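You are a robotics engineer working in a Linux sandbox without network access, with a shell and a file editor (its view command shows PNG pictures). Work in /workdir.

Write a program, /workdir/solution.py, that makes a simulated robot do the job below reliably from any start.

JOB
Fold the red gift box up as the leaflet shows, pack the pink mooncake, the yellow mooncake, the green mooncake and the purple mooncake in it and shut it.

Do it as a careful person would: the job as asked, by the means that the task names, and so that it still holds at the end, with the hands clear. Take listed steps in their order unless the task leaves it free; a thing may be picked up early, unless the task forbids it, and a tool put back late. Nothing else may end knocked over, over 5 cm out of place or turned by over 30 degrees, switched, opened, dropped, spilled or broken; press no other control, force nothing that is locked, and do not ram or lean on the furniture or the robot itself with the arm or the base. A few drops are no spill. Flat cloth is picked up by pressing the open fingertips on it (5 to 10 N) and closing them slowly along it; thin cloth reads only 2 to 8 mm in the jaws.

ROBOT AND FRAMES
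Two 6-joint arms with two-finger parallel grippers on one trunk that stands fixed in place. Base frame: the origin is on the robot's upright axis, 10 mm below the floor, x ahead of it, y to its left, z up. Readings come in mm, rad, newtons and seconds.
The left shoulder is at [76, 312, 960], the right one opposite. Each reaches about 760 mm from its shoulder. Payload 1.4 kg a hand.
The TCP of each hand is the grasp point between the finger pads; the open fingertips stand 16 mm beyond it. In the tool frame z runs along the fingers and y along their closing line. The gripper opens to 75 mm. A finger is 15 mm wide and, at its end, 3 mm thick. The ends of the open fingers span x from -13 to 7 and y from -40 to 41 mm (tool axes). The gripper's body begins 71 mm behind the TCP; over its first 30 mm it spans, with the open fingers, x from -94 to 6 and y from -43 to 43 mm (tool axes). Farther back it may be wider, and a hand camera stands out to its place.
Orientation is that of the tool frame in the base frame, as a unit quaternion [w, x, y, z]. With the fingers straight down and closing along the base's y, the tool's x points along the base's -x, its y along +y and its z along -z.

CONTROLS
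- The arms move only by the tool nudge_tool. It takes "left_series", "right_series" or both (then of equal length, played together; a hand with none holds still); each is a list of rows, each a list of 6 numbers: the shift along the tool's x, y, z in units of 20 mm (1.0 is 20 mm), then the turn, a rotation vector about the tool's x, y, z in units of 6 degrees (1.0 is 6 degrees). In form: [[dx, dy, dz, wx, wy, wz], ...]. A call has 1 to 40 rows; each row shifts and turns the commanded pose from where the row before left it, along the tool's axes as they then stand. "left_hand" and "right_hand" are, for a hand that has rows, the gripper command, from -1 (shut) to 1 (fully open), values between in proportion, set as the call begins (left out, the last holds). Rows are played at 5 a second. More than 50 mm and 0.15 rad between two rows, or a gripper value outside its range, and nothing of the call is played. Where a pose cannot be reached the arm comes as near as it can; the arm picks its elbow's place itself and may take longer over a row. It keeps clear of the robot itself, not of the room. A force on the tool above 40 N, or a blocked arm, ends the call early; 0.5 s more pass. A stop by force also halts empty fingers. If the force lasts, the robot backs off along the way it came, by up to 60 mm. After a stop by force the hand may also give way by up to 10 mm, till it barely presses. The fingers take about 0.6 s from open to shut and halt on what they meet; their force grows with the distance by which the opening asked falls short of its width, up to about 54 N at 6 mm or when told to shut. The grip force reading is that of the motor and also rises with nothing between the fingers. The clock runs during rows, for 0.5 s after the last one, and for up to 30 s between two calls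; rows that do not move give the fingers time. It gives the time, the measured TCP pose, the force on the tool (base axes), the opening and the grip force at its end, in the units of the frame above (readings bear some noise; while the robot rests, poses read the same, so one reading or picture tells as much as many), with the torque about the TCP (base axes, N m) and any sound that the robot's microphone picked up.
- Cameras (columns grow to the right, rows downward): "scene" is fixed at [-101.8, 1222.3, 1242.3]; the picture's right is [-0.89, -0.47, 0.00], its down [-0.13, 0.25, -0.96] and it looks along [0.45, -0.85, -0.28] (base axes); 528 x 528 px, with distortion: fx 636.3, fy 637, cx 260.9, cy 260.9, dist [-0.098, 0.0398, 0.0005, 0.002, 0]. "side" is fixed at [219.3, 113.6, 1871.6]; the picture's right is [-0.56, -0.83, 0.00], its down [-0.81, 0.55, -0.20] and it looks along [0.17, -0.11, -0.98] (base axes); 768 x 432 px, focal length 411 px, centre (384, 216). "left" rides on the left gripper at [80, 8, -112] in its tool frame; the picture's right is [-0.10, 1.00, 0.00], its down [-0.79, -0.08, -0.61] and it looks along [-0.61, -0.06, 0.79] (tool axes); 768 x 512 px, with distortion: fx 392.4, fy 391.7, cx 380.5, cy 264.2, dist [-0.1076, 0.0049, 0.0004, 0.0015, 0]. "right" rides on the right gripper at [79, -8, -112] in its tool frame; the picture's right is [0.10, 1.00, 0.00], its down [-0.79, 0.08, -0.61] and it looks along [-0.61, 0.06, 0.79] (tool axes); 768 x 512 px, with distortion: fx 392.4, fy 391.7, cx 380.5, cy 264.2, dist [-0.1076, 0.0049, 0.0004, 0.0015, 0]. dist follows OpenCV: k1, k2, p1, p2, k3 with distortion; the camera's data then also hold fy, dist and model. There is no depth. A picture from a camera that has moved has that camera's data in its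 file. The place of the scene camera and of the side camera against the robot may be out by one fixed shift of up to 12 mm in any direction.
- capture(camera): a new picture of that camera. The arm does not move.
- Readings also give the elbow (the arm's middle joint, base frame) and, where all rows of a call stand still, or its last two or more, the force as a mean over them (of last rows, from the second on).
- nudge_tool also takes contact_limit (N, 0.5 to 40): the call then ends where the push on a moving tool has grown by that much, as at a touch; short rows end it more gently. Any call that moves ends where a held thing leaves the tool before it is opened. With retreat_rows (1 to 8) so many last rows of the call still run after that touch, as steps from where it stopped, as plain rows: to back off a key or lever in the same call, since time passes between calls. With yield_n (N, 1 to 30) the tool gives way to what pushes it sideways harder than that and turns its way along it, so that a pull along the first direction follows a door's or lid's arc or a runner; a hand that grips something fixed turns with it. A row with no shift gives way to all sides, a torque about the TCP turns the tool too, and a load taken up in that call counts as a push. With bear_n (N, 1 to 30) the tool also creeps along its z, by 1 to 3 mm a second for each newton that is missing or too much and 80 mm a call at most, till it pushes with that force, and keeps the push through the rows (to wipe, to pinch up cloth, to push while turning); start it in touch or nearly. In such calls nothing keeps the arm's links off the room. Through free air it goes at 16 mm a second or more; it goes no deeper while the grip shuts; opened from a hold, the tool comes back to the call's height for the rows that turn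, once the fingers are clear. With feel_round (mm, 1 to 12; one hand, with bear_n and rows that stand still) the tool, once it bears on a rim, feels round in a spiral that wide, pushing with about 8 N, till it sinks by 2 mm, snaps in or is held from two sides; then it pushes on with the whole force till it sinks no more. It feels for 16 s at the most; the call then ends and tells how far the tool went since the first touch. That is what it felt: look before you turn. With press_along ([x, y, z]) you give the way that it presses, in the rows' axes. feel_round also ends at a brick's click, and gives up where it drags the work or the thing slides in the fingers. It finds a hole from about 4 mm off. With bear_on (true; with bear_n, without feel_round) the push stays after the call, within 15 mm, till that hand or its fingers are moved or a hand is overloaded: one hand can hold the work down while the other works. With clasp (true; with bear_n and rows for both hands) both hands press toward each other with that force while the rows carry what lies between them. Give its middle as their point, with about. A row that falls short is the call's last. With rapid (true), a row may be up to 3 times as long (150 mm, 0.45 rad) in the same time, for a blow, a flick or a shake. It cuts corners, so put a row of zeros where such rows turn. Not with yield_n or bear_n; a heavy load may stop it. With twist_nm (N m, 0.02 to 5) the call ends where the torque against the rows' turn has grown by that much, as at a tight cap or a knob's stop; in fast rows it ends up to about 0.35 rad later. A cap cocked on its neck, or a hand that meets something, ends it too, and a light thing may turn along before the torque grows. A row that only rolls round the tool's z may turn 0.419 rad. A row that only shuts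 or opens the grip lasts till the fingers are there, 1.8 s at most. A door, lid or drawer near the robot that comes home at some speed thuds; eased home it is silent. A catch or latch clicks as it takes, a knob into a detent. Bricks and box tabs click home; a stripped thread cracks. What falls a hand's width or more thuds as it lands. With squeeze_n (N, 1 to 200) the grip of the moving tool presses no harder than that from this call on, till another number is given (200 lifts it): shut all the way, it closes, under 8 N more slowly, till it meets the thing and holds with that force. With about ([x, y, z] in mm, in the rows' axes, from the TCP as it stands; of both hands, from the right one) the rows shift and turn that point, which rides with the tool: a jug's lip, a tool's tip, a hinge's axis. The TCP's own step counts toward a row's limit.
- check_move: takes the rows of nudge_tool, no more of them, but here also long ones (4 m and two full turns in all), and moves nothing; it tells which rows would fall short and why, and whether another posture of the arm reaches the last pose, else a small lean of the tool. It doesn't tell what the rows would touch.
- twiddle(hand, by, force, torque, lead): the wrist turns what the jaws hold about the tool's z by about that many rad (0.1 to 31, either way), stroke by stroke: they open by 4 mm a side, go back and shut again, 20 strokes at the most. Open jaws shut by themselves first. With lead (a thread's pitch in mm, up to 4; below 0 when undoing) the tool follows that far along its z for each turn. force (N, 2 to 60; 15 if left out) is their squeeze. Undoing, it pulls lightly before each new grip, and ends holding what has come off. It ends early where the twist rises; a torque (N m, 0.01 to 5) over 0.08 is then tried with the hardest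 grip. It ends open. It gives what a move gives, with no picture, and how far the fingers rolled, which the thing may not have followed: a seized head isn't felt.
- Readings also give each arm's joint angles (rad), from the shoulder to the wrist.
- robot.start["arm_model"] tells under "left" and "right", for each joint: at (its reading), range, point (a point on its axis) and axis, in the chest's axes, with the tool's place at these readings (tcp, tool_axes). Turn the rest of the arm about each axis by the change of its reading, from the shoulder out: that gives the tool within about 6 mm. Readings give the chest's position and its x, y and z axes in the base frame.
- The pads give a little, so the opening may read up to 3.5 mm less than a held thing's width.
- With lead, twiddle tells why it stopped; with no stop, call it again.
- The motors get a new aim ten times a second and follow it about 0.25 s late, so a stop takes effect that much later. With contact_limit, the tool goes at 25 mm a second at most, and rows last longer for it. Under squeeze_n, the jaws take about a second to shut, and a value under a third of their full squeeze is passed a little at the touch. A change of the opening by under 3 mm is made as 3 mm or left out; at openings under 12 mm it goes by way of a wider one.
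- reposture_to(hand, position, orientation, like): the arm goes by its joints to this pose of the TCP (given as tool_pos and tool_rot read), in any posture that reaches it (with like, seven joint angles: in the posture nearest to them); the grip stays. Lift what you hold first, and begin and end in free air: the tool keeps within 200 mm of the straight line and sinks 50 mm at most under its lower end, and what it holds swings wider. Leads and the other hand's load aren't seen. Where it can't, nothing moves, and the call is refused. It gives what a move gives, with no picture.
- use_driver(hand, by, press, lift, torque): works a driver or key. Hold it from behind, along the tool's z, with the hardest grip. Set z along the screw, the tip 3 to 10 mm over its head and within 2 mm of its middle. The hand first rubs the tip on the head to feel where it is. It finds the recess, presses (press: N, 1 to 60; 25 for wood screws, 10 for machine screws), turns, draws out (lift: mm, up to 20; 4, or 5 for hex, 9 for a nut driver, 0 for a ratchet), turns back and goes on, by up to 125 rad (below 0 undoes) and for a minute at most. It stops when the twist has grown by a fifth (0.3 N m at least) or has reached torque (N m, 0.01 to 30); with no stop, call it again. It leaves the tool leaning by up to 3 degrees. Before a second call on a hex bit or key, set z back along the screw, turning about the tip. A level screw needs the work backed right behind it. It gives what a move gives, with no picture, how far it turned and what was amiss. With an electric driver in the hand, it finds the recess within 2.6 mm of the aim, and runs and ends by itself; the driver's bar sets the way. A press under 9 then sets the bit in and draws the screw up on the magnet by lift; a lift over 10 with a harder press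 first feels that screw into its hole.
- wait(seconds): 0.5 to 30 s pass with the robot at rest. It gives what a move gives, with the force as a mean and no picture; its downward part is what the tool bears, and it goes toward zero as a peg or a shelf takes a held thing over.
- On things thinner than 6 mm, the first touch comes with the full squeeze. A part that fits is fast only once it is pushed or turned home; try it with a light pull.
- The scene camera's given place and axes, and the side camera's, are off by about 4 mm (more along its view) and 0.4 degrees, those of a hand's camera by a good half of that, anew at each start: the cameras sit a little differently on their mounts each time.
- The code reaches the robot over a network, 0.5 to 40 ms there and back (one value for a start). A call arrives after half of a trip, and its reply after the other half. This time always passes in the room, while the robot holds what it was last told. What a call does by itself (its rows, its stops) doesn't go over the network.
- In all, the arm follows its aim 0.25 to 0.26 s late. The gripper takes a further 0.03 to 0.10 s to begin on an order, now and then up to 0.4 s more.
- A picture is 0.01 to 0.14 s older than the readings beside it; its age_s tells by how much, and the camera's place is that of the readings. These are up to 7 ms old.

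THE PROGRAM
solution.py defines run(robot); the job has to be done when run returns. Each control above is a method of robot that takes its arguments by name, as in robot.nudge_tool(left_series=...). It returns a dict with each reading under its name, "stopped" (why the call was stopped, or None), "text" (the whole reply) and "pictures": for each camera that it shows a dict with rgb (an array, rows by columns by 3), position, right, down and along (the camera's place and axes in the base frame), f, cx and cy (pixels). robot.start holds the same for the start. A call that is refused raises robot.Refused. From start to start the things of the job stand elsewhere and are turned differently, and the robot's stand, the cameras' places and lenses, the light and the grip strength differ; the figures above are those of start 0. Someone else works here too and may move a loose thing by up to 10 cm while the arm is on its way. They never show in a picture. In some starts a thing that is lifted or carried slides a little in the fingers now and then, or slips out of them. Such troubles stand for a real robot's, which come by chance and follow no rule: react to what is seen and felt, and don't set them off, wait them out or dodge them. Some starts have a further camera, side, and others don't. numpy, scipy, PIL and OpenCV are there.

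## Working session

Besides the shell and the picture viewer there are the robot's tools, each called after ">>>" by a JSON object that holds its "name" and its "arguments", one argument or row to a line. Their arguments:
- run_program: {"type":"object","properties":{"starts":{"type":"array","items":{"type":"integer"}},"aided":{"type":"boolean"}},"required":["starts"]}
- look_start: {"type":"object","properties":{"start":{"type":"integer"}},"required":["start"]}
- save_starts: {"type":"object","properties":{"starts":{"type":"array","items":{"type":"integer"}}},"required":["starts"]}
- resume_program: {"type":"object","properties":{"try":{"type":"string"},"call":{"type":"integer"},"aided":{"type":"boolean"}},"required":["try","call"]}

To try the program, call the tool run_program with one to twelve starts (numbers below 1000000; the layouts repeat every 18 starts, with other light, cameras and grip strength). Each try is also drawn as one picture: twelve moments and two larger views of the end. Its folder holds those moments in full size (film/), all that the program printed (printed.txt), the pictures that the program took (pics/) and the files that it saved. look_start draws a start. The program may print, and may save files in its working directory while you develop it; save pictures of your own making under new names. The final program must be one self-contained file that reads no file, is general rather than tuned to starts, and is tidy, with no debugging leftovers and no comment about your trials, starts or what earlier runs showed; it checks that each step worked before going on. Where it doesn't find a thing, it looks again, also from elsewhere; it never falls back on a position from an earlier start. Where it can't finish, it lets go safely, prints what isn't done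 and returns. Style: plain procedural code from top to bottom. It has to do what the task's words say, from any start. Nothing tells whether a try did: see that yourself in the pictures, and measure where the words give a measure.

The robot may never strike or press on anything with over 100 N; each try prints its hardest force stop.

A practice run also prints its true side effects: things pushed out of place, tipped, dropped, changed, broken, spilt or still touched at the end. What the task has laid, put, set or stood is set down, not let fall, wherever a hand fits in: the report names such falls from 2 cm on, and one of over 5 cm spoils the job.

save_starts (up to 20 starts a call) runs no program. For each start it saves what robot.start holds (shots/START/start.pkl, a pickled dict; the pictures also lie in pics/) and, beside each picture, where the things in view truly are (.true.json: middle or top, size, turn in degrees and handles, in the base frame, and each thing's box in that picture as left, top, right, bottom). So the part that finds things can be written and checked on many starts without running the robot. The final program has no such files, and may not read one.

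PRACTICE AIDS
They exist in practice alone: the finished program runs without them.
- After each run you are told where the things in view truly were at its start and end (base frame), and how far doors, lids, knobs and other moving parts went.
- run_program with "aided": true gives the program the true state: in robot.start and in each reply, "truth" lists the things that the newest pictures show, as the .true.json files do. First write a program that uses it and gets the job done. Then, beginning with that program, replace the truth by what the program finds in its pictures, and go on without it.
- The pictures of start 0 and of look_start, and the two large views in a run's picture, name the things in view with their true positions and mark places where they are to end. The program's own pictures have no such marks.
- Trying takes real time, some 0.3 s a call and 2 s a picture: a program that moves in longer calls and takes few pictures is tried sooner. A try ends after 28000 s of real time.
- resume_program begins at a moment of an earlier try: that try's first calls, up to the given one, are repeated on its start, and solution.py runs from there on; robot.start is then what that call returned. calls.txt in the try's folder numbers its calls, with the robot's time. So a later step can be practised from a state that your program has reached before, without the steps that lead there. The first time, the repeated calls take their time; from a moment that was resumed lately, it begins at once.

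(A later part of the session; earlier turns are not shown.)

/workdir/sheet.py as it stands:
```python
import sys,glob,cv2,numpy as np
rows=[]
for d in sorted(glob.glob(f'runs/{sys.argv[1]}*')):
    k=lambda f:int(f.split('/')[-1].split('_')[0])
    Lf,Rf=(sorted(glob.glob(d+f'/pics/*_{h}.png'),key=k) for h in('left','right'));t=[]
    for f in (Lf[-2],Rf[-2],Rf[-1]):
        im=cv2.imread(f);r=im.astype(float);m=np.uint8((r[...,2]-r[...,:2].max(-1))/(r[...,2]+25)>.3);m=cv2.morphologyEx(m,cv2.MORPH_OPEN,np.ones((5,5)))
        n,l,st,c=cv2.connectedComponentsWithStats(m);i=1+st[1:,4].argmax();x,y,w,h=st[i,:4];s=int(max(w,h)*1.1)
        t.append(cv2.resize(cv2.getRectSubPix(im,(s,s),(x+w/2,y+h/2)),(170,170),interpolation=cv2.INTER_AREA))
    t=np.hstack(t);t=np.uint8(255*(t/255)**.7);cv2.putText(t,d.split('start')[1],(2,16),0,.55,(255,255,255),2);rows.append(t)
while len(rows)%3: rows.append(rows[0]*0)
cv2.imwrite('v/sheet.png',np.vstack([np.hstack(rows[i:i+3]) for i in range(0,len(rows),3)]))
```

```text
truly, at the start (base frame, mm): red gift box middle [440.0, -61.0, 750.0], turned 112.0 degrees; pink mooncake middle [480.0, -344.0, 760.0], turned -97.0 degrees; red gift box inside top [437.0, -62.0, 751.0], turned 112.0 degrees; yellow mooncake middle [382.0, -325.0, 760.0], turned -172.0 degrees; green mooncake middle [446.0, 249.0, 760.0], turned 101.0 degrees; purple mooncake middle [399.0, 321.0, 760.0], turned -62.0 degrees; red gift box lid middle [269.0, -130.0, 750.0], turned to -0.0 degrees (shut 90.0, open 0.0); red gift box right inner wall middle [373.0, 108.0, 750.0], turned to 0.0 degrees (shut 90.0, open 0.0); red gift box back wall middle [354.0, -96.0, 750.0], turned to -0.0 degrees (shut 90.0, open 0.0); red gift box right wall top middle [384.0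, 78.0, 750.0], turned to 0.0 degrees (shut 90.0, open 0.0); red gift box left lid wing middle [304.0, -222.0, 750.0], turned to 0.0 degrees (shut 90.0, open 0.0); red gift box right outer wall middle [396.0, 48.0, 750.0], turned to 0.0 degrees (shut 90.0, open 0.0); red gift box right back ear middle [313.0, 10.0, 750.0], turned to 0.0 degrees (shut 90.0, open 0.0); red gift box left back ear middle [397.0, -200.0, 750.0], turned to 0.0 degrees (shut 90.0, open 0.0); red gift box tuck flap middle [188.0, -162.0, 750.0], turned to -0.0 degrees (shut 90.0, open 0.0); red gift box right lid wing middle [231.0, -39.0, 750.0], turned to 0.0 degrees (shut 90.0, open 0.0)
truly, at the end (base frame, mm): red gift box middle [390.0, 21.0, 750.0], turned -87.0 degrees; red gift box left wall top middle [385.0, 106.0, 809.0], turned to 80.2 degrees (shut 90.0, open 0.0); red gift box left outer wall middle [384.0, 110.0, 779.0], turned to 89.6 degrees (shut 90.0, open 0.0); red gift box left inner wall middle [385.0, 103.0, 781.0], turned to 99.0 degrees (shut 90.0, open 0.0); red gift box right wall top middle [395.0, -64.0, 808.0], turned to 84.1 degrees (shut 90.0, open 0.0); red gift box right outer wall middle [395.0, -67.0, 779.0], turned to 89.5 degrees (shut 90.0, open 0.0); red gift box right inner wall middle [395.0, -60.0, 780.0], turned to 95.2 degrees (shut 90.0, open 0.0)
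truly, parts that move: red gift box lid turns from 90 (shut) to 0 (open) degrees: -0 at the start, -31.8 to 90.8 on the way, 90.8 at the end; red gift box right inner wall turns from 90 (shut) to 0 (open) degrees: 0 at the start, 0 to 109.5 on the way, 95.2 at the end; red gift box back wall turns from 90 (shut) to 0 (open) degrees: -0 at the start, -0 to 148.7 on the way, 91.3 at the end; red gift box right wall top turns from 90 (shut) to 0 (open) degrees: 0 at the start, 0 to 98.2 on the way, 84.1 at the end; red gift box left lid wing turns from 90 (shut) to 0 (open) degrees: 0 at the start, 0 to 172 on the way, 96.9 at the end; red gift box right outer wall turns from 90 (shut) to 0 (open) degrees: 0 at the start, 0 to 90.5 on the way, 89.5 at the end; red gift box right back ear turns from 90 (shut) to 0 (open) degrees: 0 at the start, -29.7 to 139.3 on the way, 89.6 at the end; red gift box left back ear turns from 90 (shut) to 0 (open) degrees: 0 at the start, -29.7 to 137.4 on the way, 89.6 at the end
The box is folded, packed and shut.

start 404: the program ran to its end; ended at 862 s after 497 calls; force stops 0; side effects: none; picture: runs/100_start404/film.png
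truly, at the start (base frame, mm): red gift box middle [445.0, -82.0, 741.0], turned -70.0 degrees; pink mooncake middle [639.0, -233.0, 751.0], turned -145.0 degrees; red gift box inside top [449.0, -80.0, 742.0], turned -70.0 degrees; yellow mooncake middle [546.0, -392.0, 751.0], turned 51.0 degrees; green mooncake middle [669.0, 116.0, 751.0], turned -87.0 degrees; purple mooncake middle [622.0, 226.0, 751.0], turned -11.0 degrees; red gift box right front ear middle [397.0, -220.0, 741.0], turned to -0.0 degrees (shut 90.0, open 0.0); red gift box front wall middle [358.0, -113.0, 741.0], turned to 0.0 degrees (shut 90.0, open 0.0); red gift box right outer wall middle [485.0, -192.0, 741.0], turned to 0.0 degrees (shut 90.0, open 0.0); red gift box right wall top middle [496.0, -223.0, 741.0], turned to 0.0 degrees (shut 90.0, open 0.0); red gift box right inner wall middle [507.0, -253.0, 741.0], turned to 0.0 degrees (shut 90.0, open 0.0); red gift box left front ear middle [321.0, -6.0, 741.0], turned to -0.0 degrees (shut 90.0, open 0.0); red gift box right back ear middle [570.0, -158.0, 741.0], turned to 0.0 degrees (shut 90.0, open 0.0); red gift box left outer wall middle [405.0, 29.0, 741.0], turned to 0.0 degrees (shut 90.0, open 0.0); red gift box back wall middle [533.0, -50.0, 741.0], turned to -0.0 degrees (shut 90.0, open 0.0); red gift box left wall top middle [395.0, 59.0, 741.0], turned to 0.0 degrees (shut 90.0, open 0.0)
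truly, at the end (base frame, mm): red gift box middle [410.0, 2.0, 741.0], turned -91.0 degrees; red gift box left wall top middle [411.0, 87.0, 799.0], turned to 80.2 degrees (shut 90.0, open 0.0); red gift box right wall top middle [409.0, -83.0, 799.0], turned to 80.5 degrees (shut 90.0, open 0.0); red gift box left outer wall middle [411.0, 91.0, 770.0], turned to 89.6 degrees (shut 90.0, open 0.0); red gift box right outer wall middle [409.0, -86.0, 770.0], turned to 89.6 degrees (shut 90.0, open 0.0); red gift box left inner wall middle [411.0, 84.0, 771.0], turned to 99.0 degrees (shut 90.0, open 0.0); red gift box right inner wall middle [409.0, -79.0, 771.0], turned to 98.7 degrees (shut 90.0, open 0.0)
truly, parts that move: red gift box right front ear turns from 90 (shut) to 0 (open) degrees: -0 at the start, -0 to 153.7 on the way, 89.6 at the end; red gift box front wall turns from 90 (shut) to 0 (open) degrees: 0 at the start, 0 to 127.1 on the way, 89.1 at the end; red gift box right outer wall turns from 90 (shut) to 0 (open) degrees: 0 at the start, 0 to 90.5 on the way, 89.6 at the end; red gift box right wall top turns from 90 (shut) to 0 (open) degrees: 0 at the start, 0 to 98.9 on the way, 80.5 at the end; red gift box right inner wall turns from 90 (shut) to 0 (open) degrees: 0 at the start, 0 to 109.5 on the way, 98.7 at the end; red gift box left front ear turns from 90 (shut) to 0 (open) degrees: -0 at the start, -0 to 153.5 on the way, 89.6 at the end; red gift box right back ear turns from 90 (shut) to 0 (open) degrees: 0 at the start, -50.7 to 138.8 on the way, 89.6 at the end; red gift box left outer wall turns from 90 (shut) to 0 (open) degrees: 0 at the start, -0.1 to 90.7 on the way, 89.6 at the end
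The box is folded, packed and shut.

start 405: the program ran to its end; ended at 837 s after 485 calls; force stops 0; side effects: none; picture: runs/100_start405/film.png
truly, at the start (base frame, mm): red gift box middle [432.0, -23.0, 746.0], turned -123.0 degrees; pink mooncake middle [413.0, -262.0, 756.0], turned 157.0 degrees; red gift box inside top [436.0, -25.0, 747.0], turned -123.0 degrees; yellow mooncake middle [531.0, -316.0, 756.0], turned -65.0 degrees; green mooncake middle [608.0, 242.0, 756.0], turned 5.0 degrees; purple mooncake middle [535.0, 265.0, 756.0], turned -173.0 degrees; red gift box right inner wall middle [334.0, -176.0, 746.0], turned to 0.0 degrees (shut 90.0, open 0.0); red gift box right wall top middle [352.0, -149.0, 746.0], turned to 0.0 degrees (shut 90.0, open 0.0); red gift box left front ear middle [416.0, 122.0, 746.0], turned to -0.0 degrees (shut 90.0, open 0.0); red gift box right back ear middle [448.0, -168.0, 746.0], turned to 0.0 degrees (shut 90.0, open 0.0); red gift box right outer wall middle [369.0, -122.0, 746.0], turned to 0.0 degrees (shut 90.0, open 0.0)
truly, at the end (base frame, mm): red gift box middle [397.0, 1.0, 746.0], turned -88.0 degrees; red gift box left wall top middle [395.0, 87.0, 805.0], turned to 80.4 degrees (shut 90.0, open 0.0); red gift box right wall top middle [400.0, -84.0, 805.0], turned to 80.5 degrees (shut 90.0, open 0.0); red gift box left outer wall middle [394.0, 90.0, 775.0], turned to 89.6 degrees (shut 90.0, open 0.0); red gift box right outer wall middle [400.0, -87.0, 775.0], turned to 89.6 degrees (shut 90.0, open 0.0); red gift box left inner wall middle [395.0, 83.0, 776.0], turned to 98.8 degrees (shut 90.0, open 0.0); red gift box right inner wall middle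 [400.0, -80.0, 776.0], turned to 98.7 degrees (shut 90.0, open 0.0)
truly, parts that move: red gift box right inner wall turns from 90 (shut) to 0 (open) degrees: 0 at the start, 0 to 109.8 on the way, 98.7 at the end; red gift box right wall top turns from 90 (shut) to 0 (open) degrees: 0 at the start, 0 to 98.1 on the way, 80.5 at the end; red gift box left front ear turns from 90 (shut) to 0 (open) degrees: -0 at the start, -0 to 156 on the way, 89.6 at the end; red gift box right back ear turns from 90 (shut) to 0 (open) degrees: 0 at the start, -48.2 to 137.8 on the way, 89.6 at the end; red gift box right outer wall turns from 90 (shut) to 0 (open) degrees: 0 at the start, 0 to 90.6 on the way, 89.6 at the end; red gift box right front ear turns from 90 (shut) to 0 (open) degrees: -0 at the start, -0 to 155.2 on the way, 89.6 at the end; red gift box right lid wing turns from 90 (shut) to 0 (open) degrees: 0 at the start, 0 to 172 on the way, 98.1 at the end; red gift box left inner wall turns from 90 (shut) to 0 (open) degrees: 0 at the start, 0 to 109.7 on the way, 98.8 at the end
The box is folded, packed and shut.

start 406: the program ran to its end; ended at 884 s after 510 calls; force stops 0; side effects: none; picture: runs/100_start406/film.png
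truly, at the start (base frame, mm): red gift box middle [369.0, -25.0, 732.0], turned -121.0 degrees; pink mooncake middle [447.0, -441.0, 743.0], turned 140.0 degrees; red gift box inside top [372.0, -27.0, 734.0], turned -121.0 degrees; yellow mooncake middle [213.0, -436.0, 743.0], turned -173.0 degrees; green mooncake middle [454.0, 228.0, 743.0], turned -88.0 degrees; purple mooncake middle [603.0, 117.0, 743.0], turned -36.0 degrees; red gift box left front ear middle [349.0, 120.0, 732.0], turned to -0.0 degrees (shut 90.0, open 0.0); red gift box front wall middle [290.0, 23.0, 732.0], turned to 0.0 degrees (shut 90.0, open 0.0); red gift box right inner wall middle [275.0, -180.0, 732.0], turned to 0.0 degrees (shut 90.0, open 0.0); red gift box left outer wall middle [430.0, 75.0, 732.0], turned to 0.0 degrees (shut 90.0, open 0.0); red gift box right wall top middle [291.0, -153.0, 732.0], turned to 0.0 degrees (shut 90.0, open 0.0); red gift box right back ear middle [388.0, -170.0, 732.0], turned to 0.0 degrees (shut 90.0, open 0.0); red gift box left wall top middle [447.0, 103.0, 732.0], turned to 0.0 degrees (shut 90.0, open 0.0); red gift box right outer wall middle [308.0, -125.0, 732.0], turned to 0.0 degrees (shut 90.0, open 0.0); red gift box left inner wall middle [463.0, 130.0, 732.0], turned to 0.0 degrees (shut 90.0, open 0.0); red gift box right lid wing middle [477.0, -206.0, 732.0], turned to 0.0 degrees (shut 90.0, open 0.0)
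truly, at the end (base frame, mm): red gift box middle [397.0, 1.0, 732.0], turned -91.0 degrees; red gift box right wall top middle [396.0, -84.0, 791.0], turned to 80.4 degrees (shut 90.0, open 0.0); red gift box left wall top middle [398.0, 86.0, 791.0], turned to 80.8 degrees (shut 90.0, open 0.0); red gift box right outer wall middle [396.0, -87.0, 762.0], turned to 89.6 degrees (shut 90.0, open 0.0); red gift box left outer wall middle [398.0, 90.0, 762.0], turned to 89.6 degrees (shut 90.0, open 0.0); red gift box right inner wall middle [396.0, -80.0, 763.0], turned to 98.8 degrees (shut 90.0, open 0.0); red gift box left inner wall middle [398.0, 82.0, 763.0], turned to 98.4 degrees (shut 90.0, open 0.0)
truly, parts that move: red gift box left front ear turns from 90 (shut) to 0 (open) degrees: -0 at the start, -0 to 153.8 on the way, 89.6 at the end; red gift box front wall turns from 90 (shut) to 0 (open) degrees: 0 at the start, 0 to 126.9 on the way, 89.1 at the end; red gift box right inner wall turns from 90 (shut) to 0 (open) degrees: 0 at the start, 0 to 109.9 on the way, 98.8 at the end; red gift box left outer wall turns from 90 (shut) to 0 (open) degrees: 0 at the start, -0.1 to 90.6 on the way, 89.6 at the end; red gift box right wall top turns from 90 (shut) to 0 (open) degrees: 0 at the start, 0 to 98.3 on the way, 80.4 at the end; red gift box right back ear turns from 90 (shut) to 0 (open) degrees: 0 at the start, -48.9 to 138.4 on the way, 89.6 at the end; red gift box left wall top turns from 90 (shut) to 0 (open) degrees: 0 at the start, 0 to 97.9 on the way, 80.8 at the end; red gift box right outer wall turns from 90 (shut) to 0 (open) degrees: 0 at the start, 0 to 90.8 on the way, 89.6 at the end
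The box is folded, packed and shut.

start 407: the program ran to its end; ended at 1006 s after 604 calls; force stops 1, the hardest at 40 N; side effects: none; picture: runs/100_start407/film.png
truly, at the start (base frame, mm): red gift box middle [423.0, 29.0, 745.0], turned 49.0 degrees; pink mooncake middle [402.0, -219.0, 755.0], turned -53.0 degrees; red gift box inside top [420.0, 31.0, 746.0], turned 49.0 degrees; yellow mooncake middle [518.0, -167.0, 755.0], turned -28.0 degrees; green mooncake middle [263.0, 449.0, 755.0], turned 153.0 degrees; purple mooncake middle [392.0, 369.0, 755.0], turned -93.0 degrees; red gift box right lid wing middle [347.0, 225.0, 745.0], turned to 0.0 degrees (shut 90.0, open 0.0); red gift box lid middle [284.0, 150.0, 745.0], turned to 0.0 degrees (shut 90.0, open 0.0); red gift box right back ear middle [428.0, 175.0, 745.0], turned to 0.0 degrees (shut 90.0, open 0.0); red gift box left back ear middle [279.0, 3.0, 745.0], turned to 0.0 degrees (shut 90.0, open 0.0); red gift box left wall top middle [325.0, -84.0, 745.0], turned to 0.0 degrees (shut 90.0, open 0.0); red gift box left inner wall middle [304.0, -108.0, 745.0], turned to 0.0 degrees (shut 90.0, open 0.0); red gift box left outer wall middle [346.0, -60.0, 745.0], turned to 0.0 degrees (shut 90.0, open 0.0); red gift box back wall middle [353.0, 90.0, 745.0], turned to -0.0 degrees (shut 90.0, open 0.0); red gift box tuck flap middle [218.0, 207.0, 745.0], turned to -0.0 degrees (shut 90.0, open 0.0); red gift box left lid wing middle [218.0, 77.0, 745.0], turned to 0.0 degrees (shut 90.0, open 0.0)
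truly, at the end (base frame, mm): red gift box middle [421.0, -18.0, 745.0], turned -88.0 degrees; red gift box right wall top middle [423.0, -103.0, 803.0], turned to 82.1 degrees (shut 90.0, open 0.0); red gift box right outer wall middle [423.0, -107.0, 774.0], turned to 89.6 degrees (shut 90.0, open 0.0); red gift box right inner wall middle [423.0, -100.0, 775.0], turned to 97.1 degrees (shut 90.0, open 0.0); red gift box left wall top middle [418.0, 67.0, 803.0], turned to 80.7 degrees (shut 90.0, open 0.0)
truly, parts that move: red gift box right lid wing turns from 90 (shut) to 0 (open) degrees: 0 at the start, 0 to 172 on the way, 97.5 at the end; red gift box lid turns from 90 (shut) to 0 (open) degrees: 0 at the start, -33.8 to 90.8 on the way, 90.8 at the end; red gift box right back ear turns from 90 (shut) to 0 (open) degrees: 0 at the start, -40.5 to 139 on the way, 89.6 at the end; red gift box left back ear turns from 90 (shut) to 0 (open) degrees: 0 at the start, -40.5 to 140.3 on the way, 89.6 at the end; red gift box left wall top turns from 90 (shut) to 0 (open) degrees: 0 at the start, 0 to 97.9 on the way, 80.7 at the end; red gift box left inner wall turns from 90 (shut) to 0 (open) degrees: 0 at the start, 0 to 109.3 on the way, 98.5 at the end; red gift box left outer wall turns from 90 (shut) to 0 (open) degrees: 0 at the start, 0 to 90.8 on the way, 89.6 at the end; red gift box back wall turns from 90 (shut) to 0 (open) degrees: -0 at the start, -0 to 151.7 on the way, 91.3 at the end
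Trouble: stopped in row 8 (right hand): the force on the tool passed its limit at 40 N (the readings are from after the stop); the commanded pose is now the measured one
The box is folded, packed and shut.

start 408: the program ran to its end; ended at 920 s after 542 calls; force stops 0; side effects: none; picture: runs/100_start408/film.png
truly, at the start (base frame, mm): red gift box middle [325.0, -49.0, 732.0], turned -95.0 degrees; pink mooncake middle [542.0, -263.0, 742.0], turned -159.0 degrees; red gift box inside top [329.0, -49.0, 733.0], turned -95.0 degrees; yellow mooncake middle [437.0, -266.0, 742.0], turned -117.0 degrees; green mooncake middle [521.0, 348.0, 742.0], turned -92.0 degrees; purple mooncake middle [374.0, 293.0, 742.0], turned -5.0 degrees; red gift box right back ear middle [406.0, -171.0, 732.0], turned to 0.0 degrees (shut 90.0, open 0.0); red gift box right wall top middle [311.0, -198.0, 732.0], turned to 0.0 degrees (shut 90.0, open 0.0); red gift box right inner wall middle [308.0, -230.0, 732.0], turned to 0.0 degrees (shut 90.0, open 0.0); red gift box right outer wall middle [314.0, -166.0, 732.0], turned to 0.0 degrees (shut 90.0, open 0.0); red gift box right lid wing middle [501.0, -165.0, 732.0], turned to 0.0 degrees (shut 90.0, open 0.0); red gift box left wall top middle [339.0, 100.0, 732.0], turned to 0.0 degrees (shut 90.0, open 0.0); red gift box left inner wall middle [342.0, 132.0, 732.0], turned to 0.0 degrees (shut 90.0, open 0.0); red gift box left outer wall middle [336.0, 68.0, 732.0], turned to 0.0 degrees (shut 90.0, open 0.0); red gift box back wall middle [418.0, -58.0, 732.0], turned to -0.0 degrees (shut 90.0, open 0.0); red gift box right front ear middle [223.0, -153.0, 732.0], turned to -0.0 degrees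 (shut 90.0, open 0.0)
truly, at the end (base frame, mm): red gift box middle [409.0, 2.0, 732.0], turned -90.0 degrees; red gift box left wall top middle [409.0, 87.0, 790.0], turned to 80.8 degrees (shut 90.0, open 0.0); red gift box right wall top middle [409.0, -83.0, 790.0], turned to 80.4 degrees (shut 90.0, open 0.0); red gift box left outer wall middle [408.0, 91.0, 761.0], turned to 89.6 degrees (shut 90.0, open 0.0); red gift box right outer wall middle [409.0, -86.0, 761.0], turned to 89.6 degrees (shut 90.0, open 0.0); red gift box left inner wall middle [409.0, 84.0, 762.0], turned to 98.4 degrees (shut 90.0, open 0.0); red gift box right inner wall middle [409.0, -79.0, 762.0], turned to 98.8 degrees (shut 90.0, open 0.0)
truly, parts that move: red gift box right back ear turns from 90 (shut) to 0 (open) degrees: 0 at the start, -45.1 to 139.1 on the way, 89.6 at the end; red gift box right wall top turns from 90 (shut) to 0 (open) degrees: 0 at the start, 0 to 98.2 on the way, 80.4 at the end; red gift box right inner wall turns from 90 (shut) to 0 (open) degrees: 0 at the start, 0 to 109.1 on the way, 98.8 at the end; red gift box right outer wall turns from 90 (shut) to 0 (open) degrees: 0 at the start, 0 to 90.5 on the way, 89.6 at the end; red gift box right lid wing turns from 90 (shut) to 0 (open) degrees: 0 at the start, 0 to 172 on the way, 96.9 at the end; red gift box left wall top turns from 90 (shut) to 0 (open) degrees: 0 at the start, 0 to 97.9 on the way, 80.8 at the end; red gift box left inner wall turns from 90 (shut) to 0 (open) degrees: 0 at the start, 0 to 109.8 on the way, 98.4 at the end; red gift box left outer wall turns from 90 (shut) to 0 (open) degrees: 0 at the start, -0.1 to 90.5 on the way, 89.6 at the end
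Trouble: the pink mooncake slipped out of the fingers
The box is folded, packed and shut.

start 409: the program ran to its end; ended at 867 s after 517 calls; force stops 0; side effects: none; picture: runs/100_start409/film.png
truly, at the start (base frame, mm): red gift box middle [436.0, -150.0, 736.0], turned -105.0 degrees; pink mooncake middle [391.0, -436.0, 746.0], turned -80.0 degrees; red gift box inside top [440.0, -151.0, 737.0], turned -105.0 degrees; yellow mooncake middle [538.0, -383.0, 746.0], turned -133.0 degrees; green mooncake middle [672.0, 8.0, 746.0], turned 6.0 degrees; purple mooncake middle [402.0, 122.0, 746.0], turned 22.0 degrees; red gift box left front ear middle [377.0, -16.0, 736.0], turned to -0.0 degrees (shut 90.0, open 0.0); red gift box front wall middle [347.0, -126.0, 736.0], turned to 0.0 degrees (shut 90.0, open 0.0); red gift box left outer wall middle [467.0, -36.0, 736.0], turned to 0.0 degrees (shut 90.0, open 0.0); red gift box left wall top middle [475.0, -5.0, 736.0], turned to 0.0 degrees (shut 90.0, open 0.0); red gift box left inner wall middle [483.0, 26.0, 736.0], turned to 0.0 degrees (shut 90.0, open 0.0); red gift box right front ear middle [318.0, -236.0, 736.0], turned to -0.0 degrees (shut 90.0, open 0.0); red gift box left back ear middle [554.0, -64.0, 736.0], turned to 0.0 degrees (shut 90.0, open 0.0); red gift box right outer wall middle [406.0, -263.0, 736.0], turned to 0.0 degrees (shut 90.0, open 0.0); red gift box back wall middle [526.0, -174.0, 736.0], turned to -0.0 degrees (shut 90.0, open 0.0); red gift box right inner wall middle [389.0, -325.0, 736.0], turned to 0.0 degrees (shut 90.0, open 0.0)
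truly, at the end (base frame, mm): red gift box middle [411.0, -3.0, 736.0], turned -92.0 degrees; red gift box right wall top middle [408.0, -88.0, 794.0], turned to 83.8 degrees (shut 90.0, open 0.0); red gift box left wall top middle [413.0, 82.0, 794.0], turned to 82.8 degrees (shut 90.0, open 0.0); red gift box right outer wall middle [408.0, -92.0, 765.0], turned to 89.6 degrees (shut 90.0, open 0.0); red gift box left outer wall middle [413.0, 85.0, 765.0], turned to 89.6 degrees (shut 90.0, open 0.0); red gift box right inner wall middle [409.0, -84.0, 766.0], turned to 95.4 degrees (shut 90.0, open 0.0); red gift box left inner wall middle [413.0, 78.0, 766.0], turned to 96.5 degrees (shut 90.0, open 0.0); red gift box right lid wing middle [408.0, -77.0, 770.0], turned to 97.4 degrees (shut 90.0, open 0.0)
truly, parts that move: red gift box left front ear turns from 90 (shut) to 0 (open) degrees: -0 at the start, -0 to 153.1 on the way, 89.6 at the end; red gift box front wall turns from 90 (shut) to 0 (open) degrees: 0 at the start, 0 to 126.8 on the way, 89.1 at the end; red gift box left outer wall turns from 90 (shut) to 0 (open) degrees: 0 at the start, -0.1 to 90.5 on the way, 89.6 at the end; red gift box left wall top turns from 90 (shut) to 0 (open) degrees: 0 at the start, 0 to 97.5 on the way, 82.8 at the end; red gift box left inner wall turns from 90 (shut) to 0 (open) degrees: 0 at the start, 0 to 109.7 on the way, 96.5 at the end; red gift box right front ear turns from 90 (shut) to 0 (open) degrees: -0 at the start, -0 to 153.2 on the way, 89.6 at the end; red gift box left back ear turns from 90 (shut) to 0 (open) degrees: 0 at the start, -47.4 to 138.5 on the way, 89.6 at the end; red gift box right outer wall turns from 90 (shut) to 0 (open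) degrees: 0 at the start, 0 to 90.5 on the way, 89.6 at the end
The box is folded, packed and shut.

start 410: the program ran to its end; ended at 877 s after 512 calls; force stops 0; side effects: none; picture: runs/100_start410/film.png
truly, at the start (base frame, mm): red gift box middle [362.0, -106.0, 732.0], turned -130.0 degrees; pink mooncake middle [478.0, -470.0, 742.0], turned 40.0 degrees; red gift box inside top [365.0, -109.0, 733.0], turned -130.0 degrees; yellow mooncake middle [574.0, -379.0, 742.0], turned -66.0 degrees; green mooncake middle [573.0, 190.0, 742.0], turned 16.0 degrees; purple mooncake middle [694.0, 225.0, 742.0], turned 127.0 degrees; red gift box right back ear middle [360.0, -252.0, 732.0], turned to 0.0 degrees (shut 90.0, open 0.0); red gift box right outer wall middle [287.0, -197.0, 732.0], turned to 0.0 degrees (shut 90.0, open 0.0); red gift box right wall top middle [266.0, -222.0, 732.0], turned to 0.0 degrees (shut 90.0, open 0.0); red gift box right inner wall middle [246.0, -246.0, 732.0], turned to 0.0 degrees (shut 90.0, open 0.0); red gift box back wall middle [434.0, -166.0, 732.0], turned to -0.0 degrees (shut 90.0, open 0.0); red gift box right front ear middle [219.0, -135.0, 732.0], turned to -0.0 degrees (shut 90.0, open 0.0); red gift box right lid wing middle [442.0, -301.0, 732.0], turned to 0.0 degrees (shut 90.0, open 0.0); red gift box front wall middle [290.0, -47.0, 732.0], turned to 0.0 degrees (shut 90.0, open 0.0); red gift box lid middle [504.0, -224.0, 732.0], turned to -0.0 degrees (shut 90.0, open 0.0); red gift box left back ear middle [505.0, -77.0, 732.0], turned to 0.0 degrees (shut 90.0, open 0.0)
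truly, at the end (base frame, mm): red gift box middle [413.0, 7.0, 732.0], turned -87.0 degrees; red gift box left wall top middle [409.0, 92.0, 790.0], turned to 84.6 degrees (shut 90.0, open 0.0); red gift box left outer wall middle [409.0, 95.0, 761.0], turned to 89.5 degrees (shut 90.0, open 0.0); red gift box right wall top middle [418.0, -78.0, 790.0], turned to 80.4 degrees (shut 90.0, open 0.0); red gift box left inner wall middle [409.0, 88.0, 762.0], turned to 94.6 degrees (shut 90.0, open 0.0); red gift box right outer wall middle [418.0, -81.0, 761.0], turned to 89.6 degrees (shut 90.0, open 0.0)
truly, parts that move: red gift box right back ear turns from 90 (shut) to 0 (open) degrees: 0 at the start, -48.3 to 139.4 on the way, 89.6 at the end; red gift box right outer wall turns from 90 (shut) to 0 (open) degrees: 0 at the start, 0 to 90.5 on the way, 89.6 at the end; red gift box right wall top turns from 90 (shut) to 0 (open) degrees: 0 at the start, 0 to 98.2 on the way, 80.4 at the end; red gift box right inner wall turns from 90 (shut) to 0 (open) degrees: 0 at the start, 0 to 109.8 on the way, 98.8 at the end; red gift box back wall turns from 90 (shut) to 0 (open) degrees: -0 at the start, -0 to 154 on the way, 91.3 at the end; red gift box right front ear turns from 90 (shut) to 0 (open) degrees: -0 at the start, -0 to 153.4 on the way, 89.6 at the end; red gift box right lid wing turns from 90 (shut) to 0 (open) degrees: 0 at the start, 0 to 172 on the way, 96.9 at the end; red gift box front wall turns from 90 (shut) to 0 (open) degrees: 0 at the start, 0 to 126.5 on the way, 89.1 at the end
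The box is folded, packed and shut.

start 411: the program ran to its end; ended at 872 s after 493 calls; force stops 0; side effects: none; picture: runs/100_start411/film.png
truly, at the start (base frame, mm): red gift box middle [399.0, -73.0, 738.0], turned -108.0 degrees; pink mooncake middle [511.0, -329.0, 749.0], turned -73.0 degrees; red gift box inside top [403.0, -75.0, 740.0], turned -108.0 degrees; yellow mooncake middle [417.0, -377.0, 749.0], turned 32.0 degrees; green mooncake middle [412.0, 222.0, 749.0], turned -31.0 degrees; purple mooncake middle [582.0, 131.0, 749.0], turned -31.0 degrees; red gift box right inner wall middle [341.0, -246.0, 738.0], turned to 0.0 degrees (shut 90.0, open 0.0); red gift box right wall top middle [351.0, -215.0, 738.0], turned to 0.0 degrees (shut 90.0, open 0.0); red gift box right outer wall middle [362.0, -185.0, 738.0], turned to 0.0 degrees (shut 90.0, open 0.0); red gift box right back ear middle [450.0, -210.0, 738.0], turned to 0.0 degrees (shut 90.0, open 0.0); red gift box right front ear middle [276.0, -152.0, 738.0], turned to -0.0 degrees (shut 90.0, open 0.0); red gift box left front ear middle [348.0, 63.0, 738.0], turned to -0.0 degrees (shut 90.0, open 0.0); red gift box front wall middle [311.0, -44.0, 738.0], turned to 0.0 degrees (shut 90.0, open 0.0); red gift box back wall middle [487.0, -103.0, 738.0], turned to -0.0 degrees (shut 90.0, open 0.0); red gift box right lid wing middle [544.0, -226.0, 738.0], turned to 0.0 degrees (shut 90.0, open 0.0); red gift box left outer wall middle [436.0, 38.0, 738.0], turned to 0.0 degrees (shut 90.0, open 0.0)
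truly, at the end (base frame, mm): red gift box middle [385.0, -7.0, 738.0], turned -92.0 degrees; red gift box right wall top middle [382.0, -92.0, 797.0], turned to 80.8 degrees (shut 90.0, open 0.0); red gift box right outer wall middle [382.0, -96.0, 767.0], turned to 89.6 degrees (shut 90.0, open 0.0); red gift box left wall top middle [389.0, 78.0, 797.0], turned to 80.3 degrees (shut 90.0, open 0.0); red gift box right inner wall middle [382.0, -88.0, 769.0], turned to 98.4 degrees (shut 90.0, open 0.0); red gift box right lid wing middle [382.0, -81.0, 772.0], turned to 97.6 degrees (shut 90.0, open 0.0); red gift box left outer wall middle [389.0, 81.0, 767.0], turned to 89.6 degrees (shut 90.0, open 0.0); red gift box left inner wall middle [389.0, 74.0, 769.0], turned to 98.9 degrees (shut 90.0, open 0.0)
truly, parts that move: red gift box right inner wall turns from 90 (shut) to 0 (open) degrees: 0 at the start, 0 to 109.7 on the way, 98.4 at the end; red gift box right wall top turns from 90 (shut) to 0 (open) degrees: 0 at the start, 0 to 98.2 on the way, 80.8 at the end; red gift box right outer wall turns from 90 (shut) to 0 (open) degrees: 0 at the start, 0 to 90.5 on the way, 89.6 at the end; red gift box right back ear turns from 90 (shut) to 0 (open) degrees: 0 at the start, -52.9 to 135.2 on the way, 89.6 at the end; red gift box right front ear turns from 90 (shut) to 0 (open) degrees: -0 at the start, -0 to 153.6 on the way, 89.6 at the end; red gift box left front ear turns from 90 (shut) to 0 (open) degrees: -0 at the start, -0 to 153.7 on the way, 89.6 at the end; red gift box front wall turns from 90 (shut) to 0 (open) degrees: 0 at the start, 0 to 126.9 on the way, 89.1 at the end; red gift box back wall turns from 90 (shut) to 0 (open) degrees: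 -0 at the start, -0 to 155.4 on the way, 91.3 at the end
The box is folded, packed and shut.
```

```bash
cd /workdir && python3 sheet.py 100; ls runs/100_start401 runs/100_start401/film; ls runs/100_start401/pics | wc -l; cat src/h_pack.py
```

```text
runs/100_start401:
calls.txt
film
film.png
pics
printed.txt
solution.py

runs/100_start401/film:
00_0s.png
01_90s.png
02_287s.png
03_476s.png
04_720s.png
05_828s.png
06_879s.png
07_913s.png
08_961s.png
09_998s.png
10_1040s.png
11_1057s.png
602
# ---------------------------------------------------------------- packing

def lay_in(robot, hand, colour):
    """Carry the held mooncake to its place in the box; tell whether it stayed in the fingers."""
    u, v, tilt = SLOTS[colour] * np.array([SIDE[hand], 1, 1])
    (place, tool), attitude, snug, low = where(hand), (0, 0, tilt), 7 * (v > 0), in_box(hand)[2]
    v -= (cakes[colour] - place)[:2] @ np.cross(tool[:, 1], UP)[:2]
    clear = [shifted(hand, aim_of(hand), (0, ahead, 48)) for ahead in (0, max(330 - place[0], 0))]
    move(robot, {hand: clear + [box_pose(hand, (240, 0, 60), attitude)]}, speed=120)
    if has_cake(hand):
        way = (150, -15, 97), (u + 10, min(v, 10), 97), (u, min(v, 20), 75), (u, v, 45)
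        go(robot, hand, *[(goal, attitude) for goal in way], speed=120, rest=0.2)
    for way in ([(0, 24), (snug, 14), (snug, 8)], [(snug, 3)], [(snug, -1)]):  # down till the floor bears it
        if has_cake(hand):
            go(robot, hand, *[((u, v + ahead, low + rise), attitude) for ahead, rise in way], speed=35, rest=0.2)
            if arms[hand]["force"][2] > 3.5:
                break
    arrived = release_cake(robot, hand, colour, 54)
    pose = aim_of(hand)
    move(robot, {hand: [shifted(hand, pose, (0, -4, 34))]}, speed=70)
    move(robot, {hand: [shifted(hand, pose, (0, -12, 80)), box_pose(hand, (200, -20, 120), attitude)]})
    return arrived


def shows_in_box(shot, colour):
    """Whether a shot shows a mooncake's colour through the box's opening."""
    rim = belief[:3] + corners((-78, 78), (-58, 58), (58,)) @ turn("z", -belief[3])
    opening = cv2.convexHull(np.float32(project(shot, camera_pose(shot, belief), rim)))
    return any(cv2.contourArea(patch) > 300 and cv2.pointPolygonTest(opening, patch.mean(0), False) > 0
               for patch in colour_patches(shot, colour))


def pack_cake(robot, colour):
    """Try to pack a mooncake, or first to bring it to where a hand can take it the right way."""
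    hand = "left" if cakes[colour][1] > belief[1] else "right"
    grasp = grasp_for(hand, cakes[colour], SLOTS[colour][2] + np.array([0, 4, -4]), obstacles(colour))
    go(robot, hand, ((260, np.clip(cakes[colour][0] - belief[0] - 80, 0, 160), 150), (20, 10, 25)), speed=200)
    if grasp is None:
        plan = plan_move(colour, (abs(GRID - belief[:2] - [20, -310 * SIDE[hand]]) < [110, 130]).all(-1))
        if plan is None:
            raise Unfinished(f"the {colour} mooncake is out of reach")
        move_cake(robot, *plan)
    elif take_cake(robot, hand, colour, grasp):
        before = belief[:2].copy()
        arrived = lay_in(robot, hand, colour)
        seen = any(shows_in_box(shot, colour) for shot in look(robot) if shot["camera"] in HANDS)
        say('   PACKED', colour, arrived, seen)
        if seen or arrived and np.linalg.norm(belief[:2] - before) < 15:
            del cakes[colour]
        else:
            find_cake(robot, colour)


def pack(robot):
    clasp(robot, None)
    look(robot)
    for colour in SLOTS:
        for _ in until(lambda: colour not in cakes, 9, f"the {colour} mooncake is not packed"):
            pack_cake(robot, colour)
```

View /workdir/runs/100_start401/film.png

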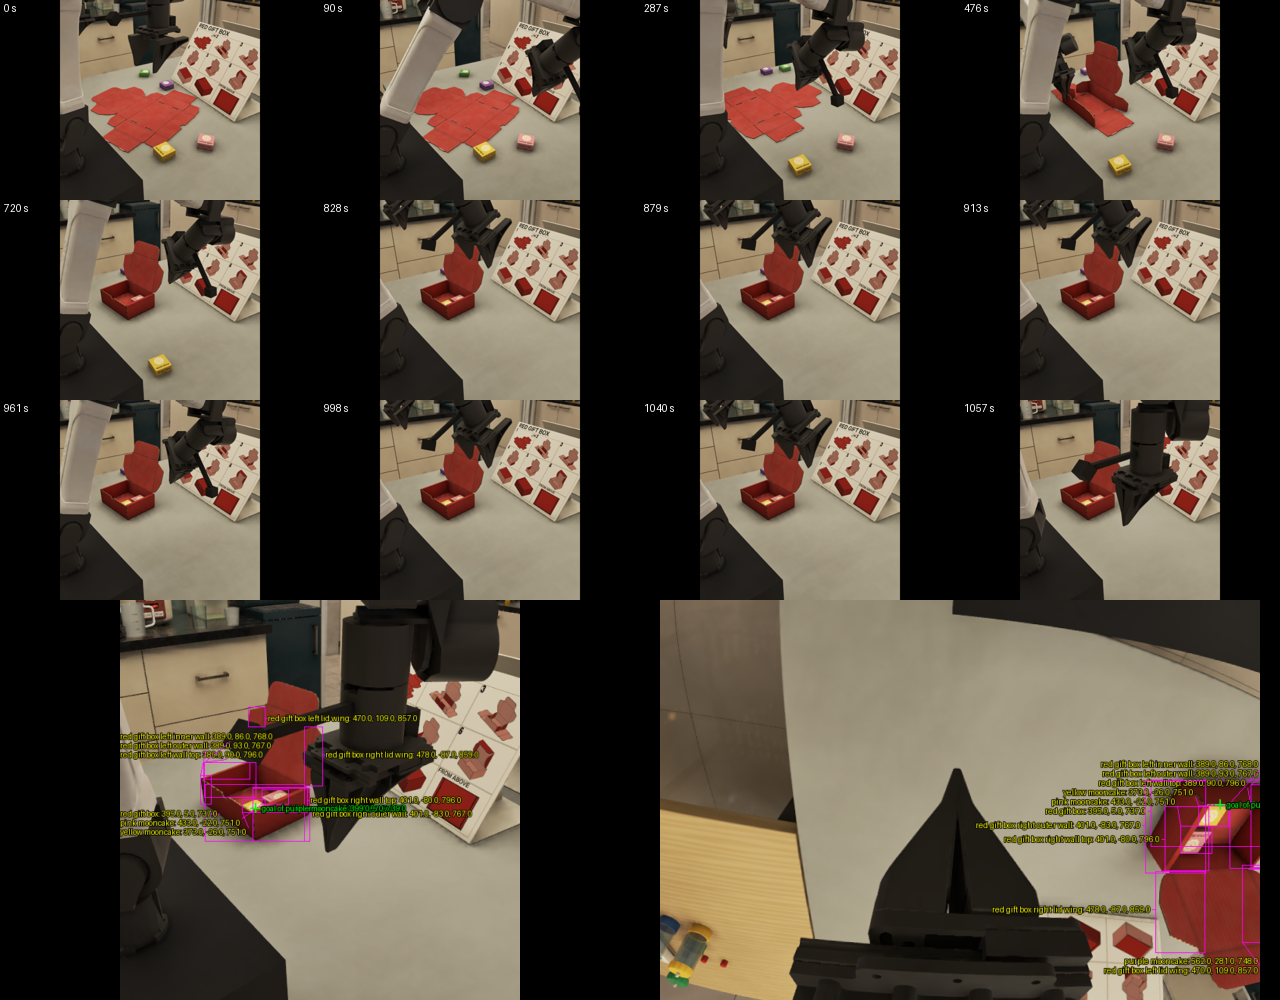

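```bash
cd /workdir && cat src/d_cakes.py; cat runs/100_start401/printed.txt; awk 'NR>=1' runs/100_start401/calls.txt | cut -c1-110 | sed -n '1,70p'
```

```text
# ---------------------------------------------------------------- handling the mooncakes
# A grasp is a mooncake's x and y, and the yaw and tilt of the hand round it.

def points_in(solids):
    """Points spread through convex solids."""
    lines = [np.linspace(solid, point, 7).reshape(-1, 3) for solid in solids for point in solid]
    return np.unique(np.vstack(lines).round(), axis=0)


FINGER_POINTS = points_in(FINGER)
BODY_POINTS = points_in(HAND_BODY)
CAKE_SQUEEZE = 4


def obstacles(wanted, berth=15):
    """A map of the heights that a hand has to stay above on its way to a mooncake."""
    heights = np.zeros(GRID.shape[:2], np.float32)
    for colour in cakes.keys() - {wanted}:
        mark(heights, cake_corners(cakes[colour]), 26)
    berth += 3 * notes["scrapes"]  # round the robot's body and the arms' mounts
    heights[(GRID[..., 0] < CHEST + berth) & (abs(GRID[..., 1]) < 440 + berth)] = 885 + berth - belief[2]
    heights[np.hypot(GRID[..., 0] - 70, abs(GRID[..., 1]) - 300) < 75 + berth] = 999
    return widened(np.max([heights, footprint(belief), notes["leaflet"]], axis=0), 5)


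def clearance(goal, gap, heights):
    """How far a hand at this goal stays above a map of heights."""
    fingers = [(FINGER_POINTS + [0, gap / 2, 0]) * [1, s, 1] for s in (-1, 1)]
    points = goal[0] + np.vstack(fingers + [BODY_POINTS]) @ goal[1].T
    return (points[:, 2] - belief[2] - pick(heights, cells(points))).min()


def over(grasp, height=0, back=0):
    """A goal for a hand that holds a mooncake this high above the table, or is drawn back from there."""
    x, y, yaw, tilt = grasp
    tool = turn("z", yaw) @ turn("y", -tilt) @ DOWN
    return [x, y, belief[2]] + turn("z", yaw) @ [-tilt / 7, 0, 10 + height] - back * tool[:, 2], tool, FREE


def bearing_of(hand, place):
    """The direction from an arm's mount to a place."""
    return np.degrees(np.arctan2(place[1] + 300 * SIDE[hand], place[0] - 60))


def stretch_to(hand, places):
    """The distance from an arm's mount to places."""
    return np.hypot(places[..., 0] - 60, places[..., 1] + 300 * SIDE[hand])


def grasp_for(hand, cake, tilts, heights, slant=0):
    """The first grasp with which a hand gets round a mooncake, or None."""
    yaws = sorted(cake[2] + np.arange(0, 360, 90), key=lambda yaw: abs(wrap(yaw - bearing_of(hand, cake))))
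    for tilt, yaw in product(tilts, yaws[:3]):
        grasp = (*cake[:2], yaw + slant, tilt)
        if margin(hand, over(grasp)) > 0.02 and clearance(over(grasp), 70, heights) > 2:
            return grasp


def keep_track(shots):
    """Note the mooncakes that are plainly not where they were."""
    for colour in cakes:
        cake = spot_cake(shots, colour)
        if cake is not None and 35 < np.linalg.norm((cake - cakes[colour])[:2]) < 200:
            say('   TRACK', colour, cake - cakes[colour])
            cakes[colour] = cake


def has_cake(hand):
    return 43 < arms[hand]["gap"] < 53


def watch_cake(robot, hand, colour):
    """Follow a mooncake with a hand's camera till it lies still; tell whether it is in view."""
    for _ in range(8):
        before, cake = cakes[colour], spot_cake([photograph(robot, hand)], colour)
        say('   spot', colour, cake if cake is None else cake - cakes[colour])
        if cake is None:
            return False
        cakes[colour] = cake
        if np.linalg.norm((cake - before)[:2]) < 2:
            break
        robot.wait(seconds=0.5)
    return True


def take_cake(robot, hand, colour, grasp):
    """Take hold of a mooncake; tell whether that worked. If not, its place has been looked up again."""
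    heights, believed = obstacles(colour), cakes[colour]
    back = next((back for back in (50, 25) if clearance(over(grasp, 15, back + 10), 70, heights) > 2), 0)
    high, low = (over(grasp, rise + (30 if back else 45), back) for rise in (60, 0))
    move(robot, {hand: [high, low]}, gap=70, squeeze_n=200, speed=200, rest=0.2)
    if watch_cake(robot, hand, colour):
        shift = cakes[colour] - believed
        if np.linalg.norm(shift[:2]) > 15 or abs(wrap(shift[2], 90)) > 12:
            move(robot, {hand: [high]})
            return False
        grasp = (*cakes[colour][:2], grasp[2] + wrap(shift[2], 90), grasp[3])
        move(robot, {hand: [over(grasp, 28), over(grasp)]}, speed=50, rest=0.2)
        grip(robot, hand, 0, CAKE_SQUEEZE, 2.4)
        if has_cake(hand):
            arms[hand]["taken"] = colour, grasp
            return True
        grip(robot, hand, 75)
    move(robot, {hand: [over(grasp, 65), over(grasp, 140)]})
    find_cake(robot, colour)
    return False


def spare_place(hand, colour, tilt, allowed, heights):
    """A grasp that sets a mooncake down at an allowed place, if possible near, roomy and handy; or None."""
    places = GRID[::3, ::3][allowed[::3, ::3]]
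    away = {name: np.linalg.norm(places - cake[:2], axis=1) for name, cake in cakes.items()}
    crowding = sum(np.maximum(100 - away[name], 0) * (name != colour) for name in cakes)
    stretch = stretch_to(hand, places)
    order = np.argsort(away[colour] + 10 * crowding + 300 * (stretch > 495 + 2 * SLOTS[colour][2]))
    for place, swing in product(places[order][((crowding < 22) & (stretch < 640))[order]], (0, -45, 45)):
        grasp = grasp_for(hand, (*place, bearing_of(hand, place) + swing), [tilt], heights)
        if grasp:
            return grasp


def plan_move(colour, zone):
    """A hand, the colour and the grasps at both ends, for moving a mooncake well into a zone of the map; or None."""
    heights, hands = obstacles(colour), sorted(HANDS, key=lambda hand: stretch_to(hand, cakes[colour]))
    zone = zone & (on_table(GRID) > 30) & (widened(notes["leaflet"], 40) == 0)
    allowed = widened(np.uint8(~zone), 15) == 0
    for around in (obstacles(colour, berth) for berth in (15, 5, 0)):
        for hand, slant, tilt in product(hands, (0, -15, 15), (15, 25, 35, 42, 48, -10, -20)):
            grasp = grasp_for(hand, cakes[colour], [tilt], around, slant)
            place = grasp and spare_place(hand, colour, tilt, allowed, heights)
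            if place:
                return hand, colour, grasp, place


def release_cake(robot, hand, colour, gap):
    """Open a hand that has carried a mooncake; tell whether that was still in its fingers."""
    arrived, arms[hand]["taken"] = has_cake(hand), None
    if not arrived:
        print(f"Trouble: the {colour} mooncake slipped out of the fingers")
    grip(robot, hand, gap)
    return arrived


def set_down(robot, hand, colour, place, height=44):
    """Carry the held mooncake to a place on the table; tell whether it stayed in the fingers."""
    move(robot, {hand: [shifted(hand, aim_of(hand), height * UP), over(place, height), over(place, 18)]},
         speed=120, rest=0.2)
    if has_cake(hand):
        move(robot, {hand: [over(place, -1)]}, speed=35, rest=0.2)
        cakes[colour] = np.array(place[:3])
    arrived = release_cake(robot, hand, colour, 64)
    move(robot, {hand: [shifted(hand, aim_of(hand), rise * UP) for rise in (35, 120)]})
    return arrived


def move_cake(robot, hand, colour, grasp, place):
    """Try to move a mooncake to another place on the table."""
    if take_cake(robot, hand, colour, grasp) and not set_down(robot, hand, colour, place):
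        find_cake(robot, colour)
    park(robot, [hand])


Trouble: the yellow mooncake slipped out of the fingers
Trouble: the green mooncake slipped out of the fingers
Trouble: the green mooncake is not packed
Trouble: the green mooncake is not packed
Trouble: the green mooncake is not packed
Not done: packing the mooncakes, folding the lid's flaps, shutting the lid.
1 2.2 s nudge_tool
2 2.2 s capture
3 2.3 s capture
4 2.4 s capture
5 2.4 s capture
6 4.8 s nudge_tool
7 4.9 s capture
8 5.0 s capture
9 7.3 s nudge_tool
10 7.4 s capture
11 7.4 s capture
12 9.7 s nudge_tool
13 18.9 s nudge_tool
14 18.9 s capture
15 21.6 s nudge_tool
16 21.7 s capture
17 24.2 s nudge_tool
18 24.2 s capture
19 26.9 s nudge_tool
20 27.0 s capture
21 29.7 s nudge_tool
22 29.7 s capture
23 33.5 s nudge_tool
24 33.5 s capture
25 35.4 s nudge_tool
26 35.4 s capture
27 39.0 s nudge_tool
28 39.0 s capture
29 41.3 s nudge_tool
30 41.3 s capture
31 44.9 s nudge_tool
32 44.9 s capture
33 48.6 s nudge_tool
34 50.8 s nudge_tool
35 50.8 s capture
36 53.6 s nudge_tool
37 53.6 s capture
38 56.1 s nudge_tool
39 56.2 s capture
40 59.1 s nudge_tool
41 59.1 s capture
42 61.9 s nudge_tool
43 61.9 s capture
44 65.8 s nudge_tool
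45 65.8 s capture
46 67.8 s nudge_tool
47 67.8 s capture
48 71.3 s nudge_tool
49 71.3 s capture
50 73.8 s nudge_tool
51 73.8 s capture
52 77.3 s nudge_tool
53 77.3 s capture
54 81.1 s nudge_tool
55 81.1 s capture
56 89.8 s nudge_tool
57 89.8 s capture
58 89.8 s capture
59 89.9 s capture
60 90.0 s capture
61 95.3 s nudge_tool
62 95.4 s capture
63 98.0 s nudge_tool
64 102.5 s nudge_tool
65 104.8 s nudge_tool
66 105.5 s reposture_to
67 106.3 s reposture_to
68 108.0 s nudge_tool
69 109.6 s nudge_tool
70 113.2 s nudge_tool
```

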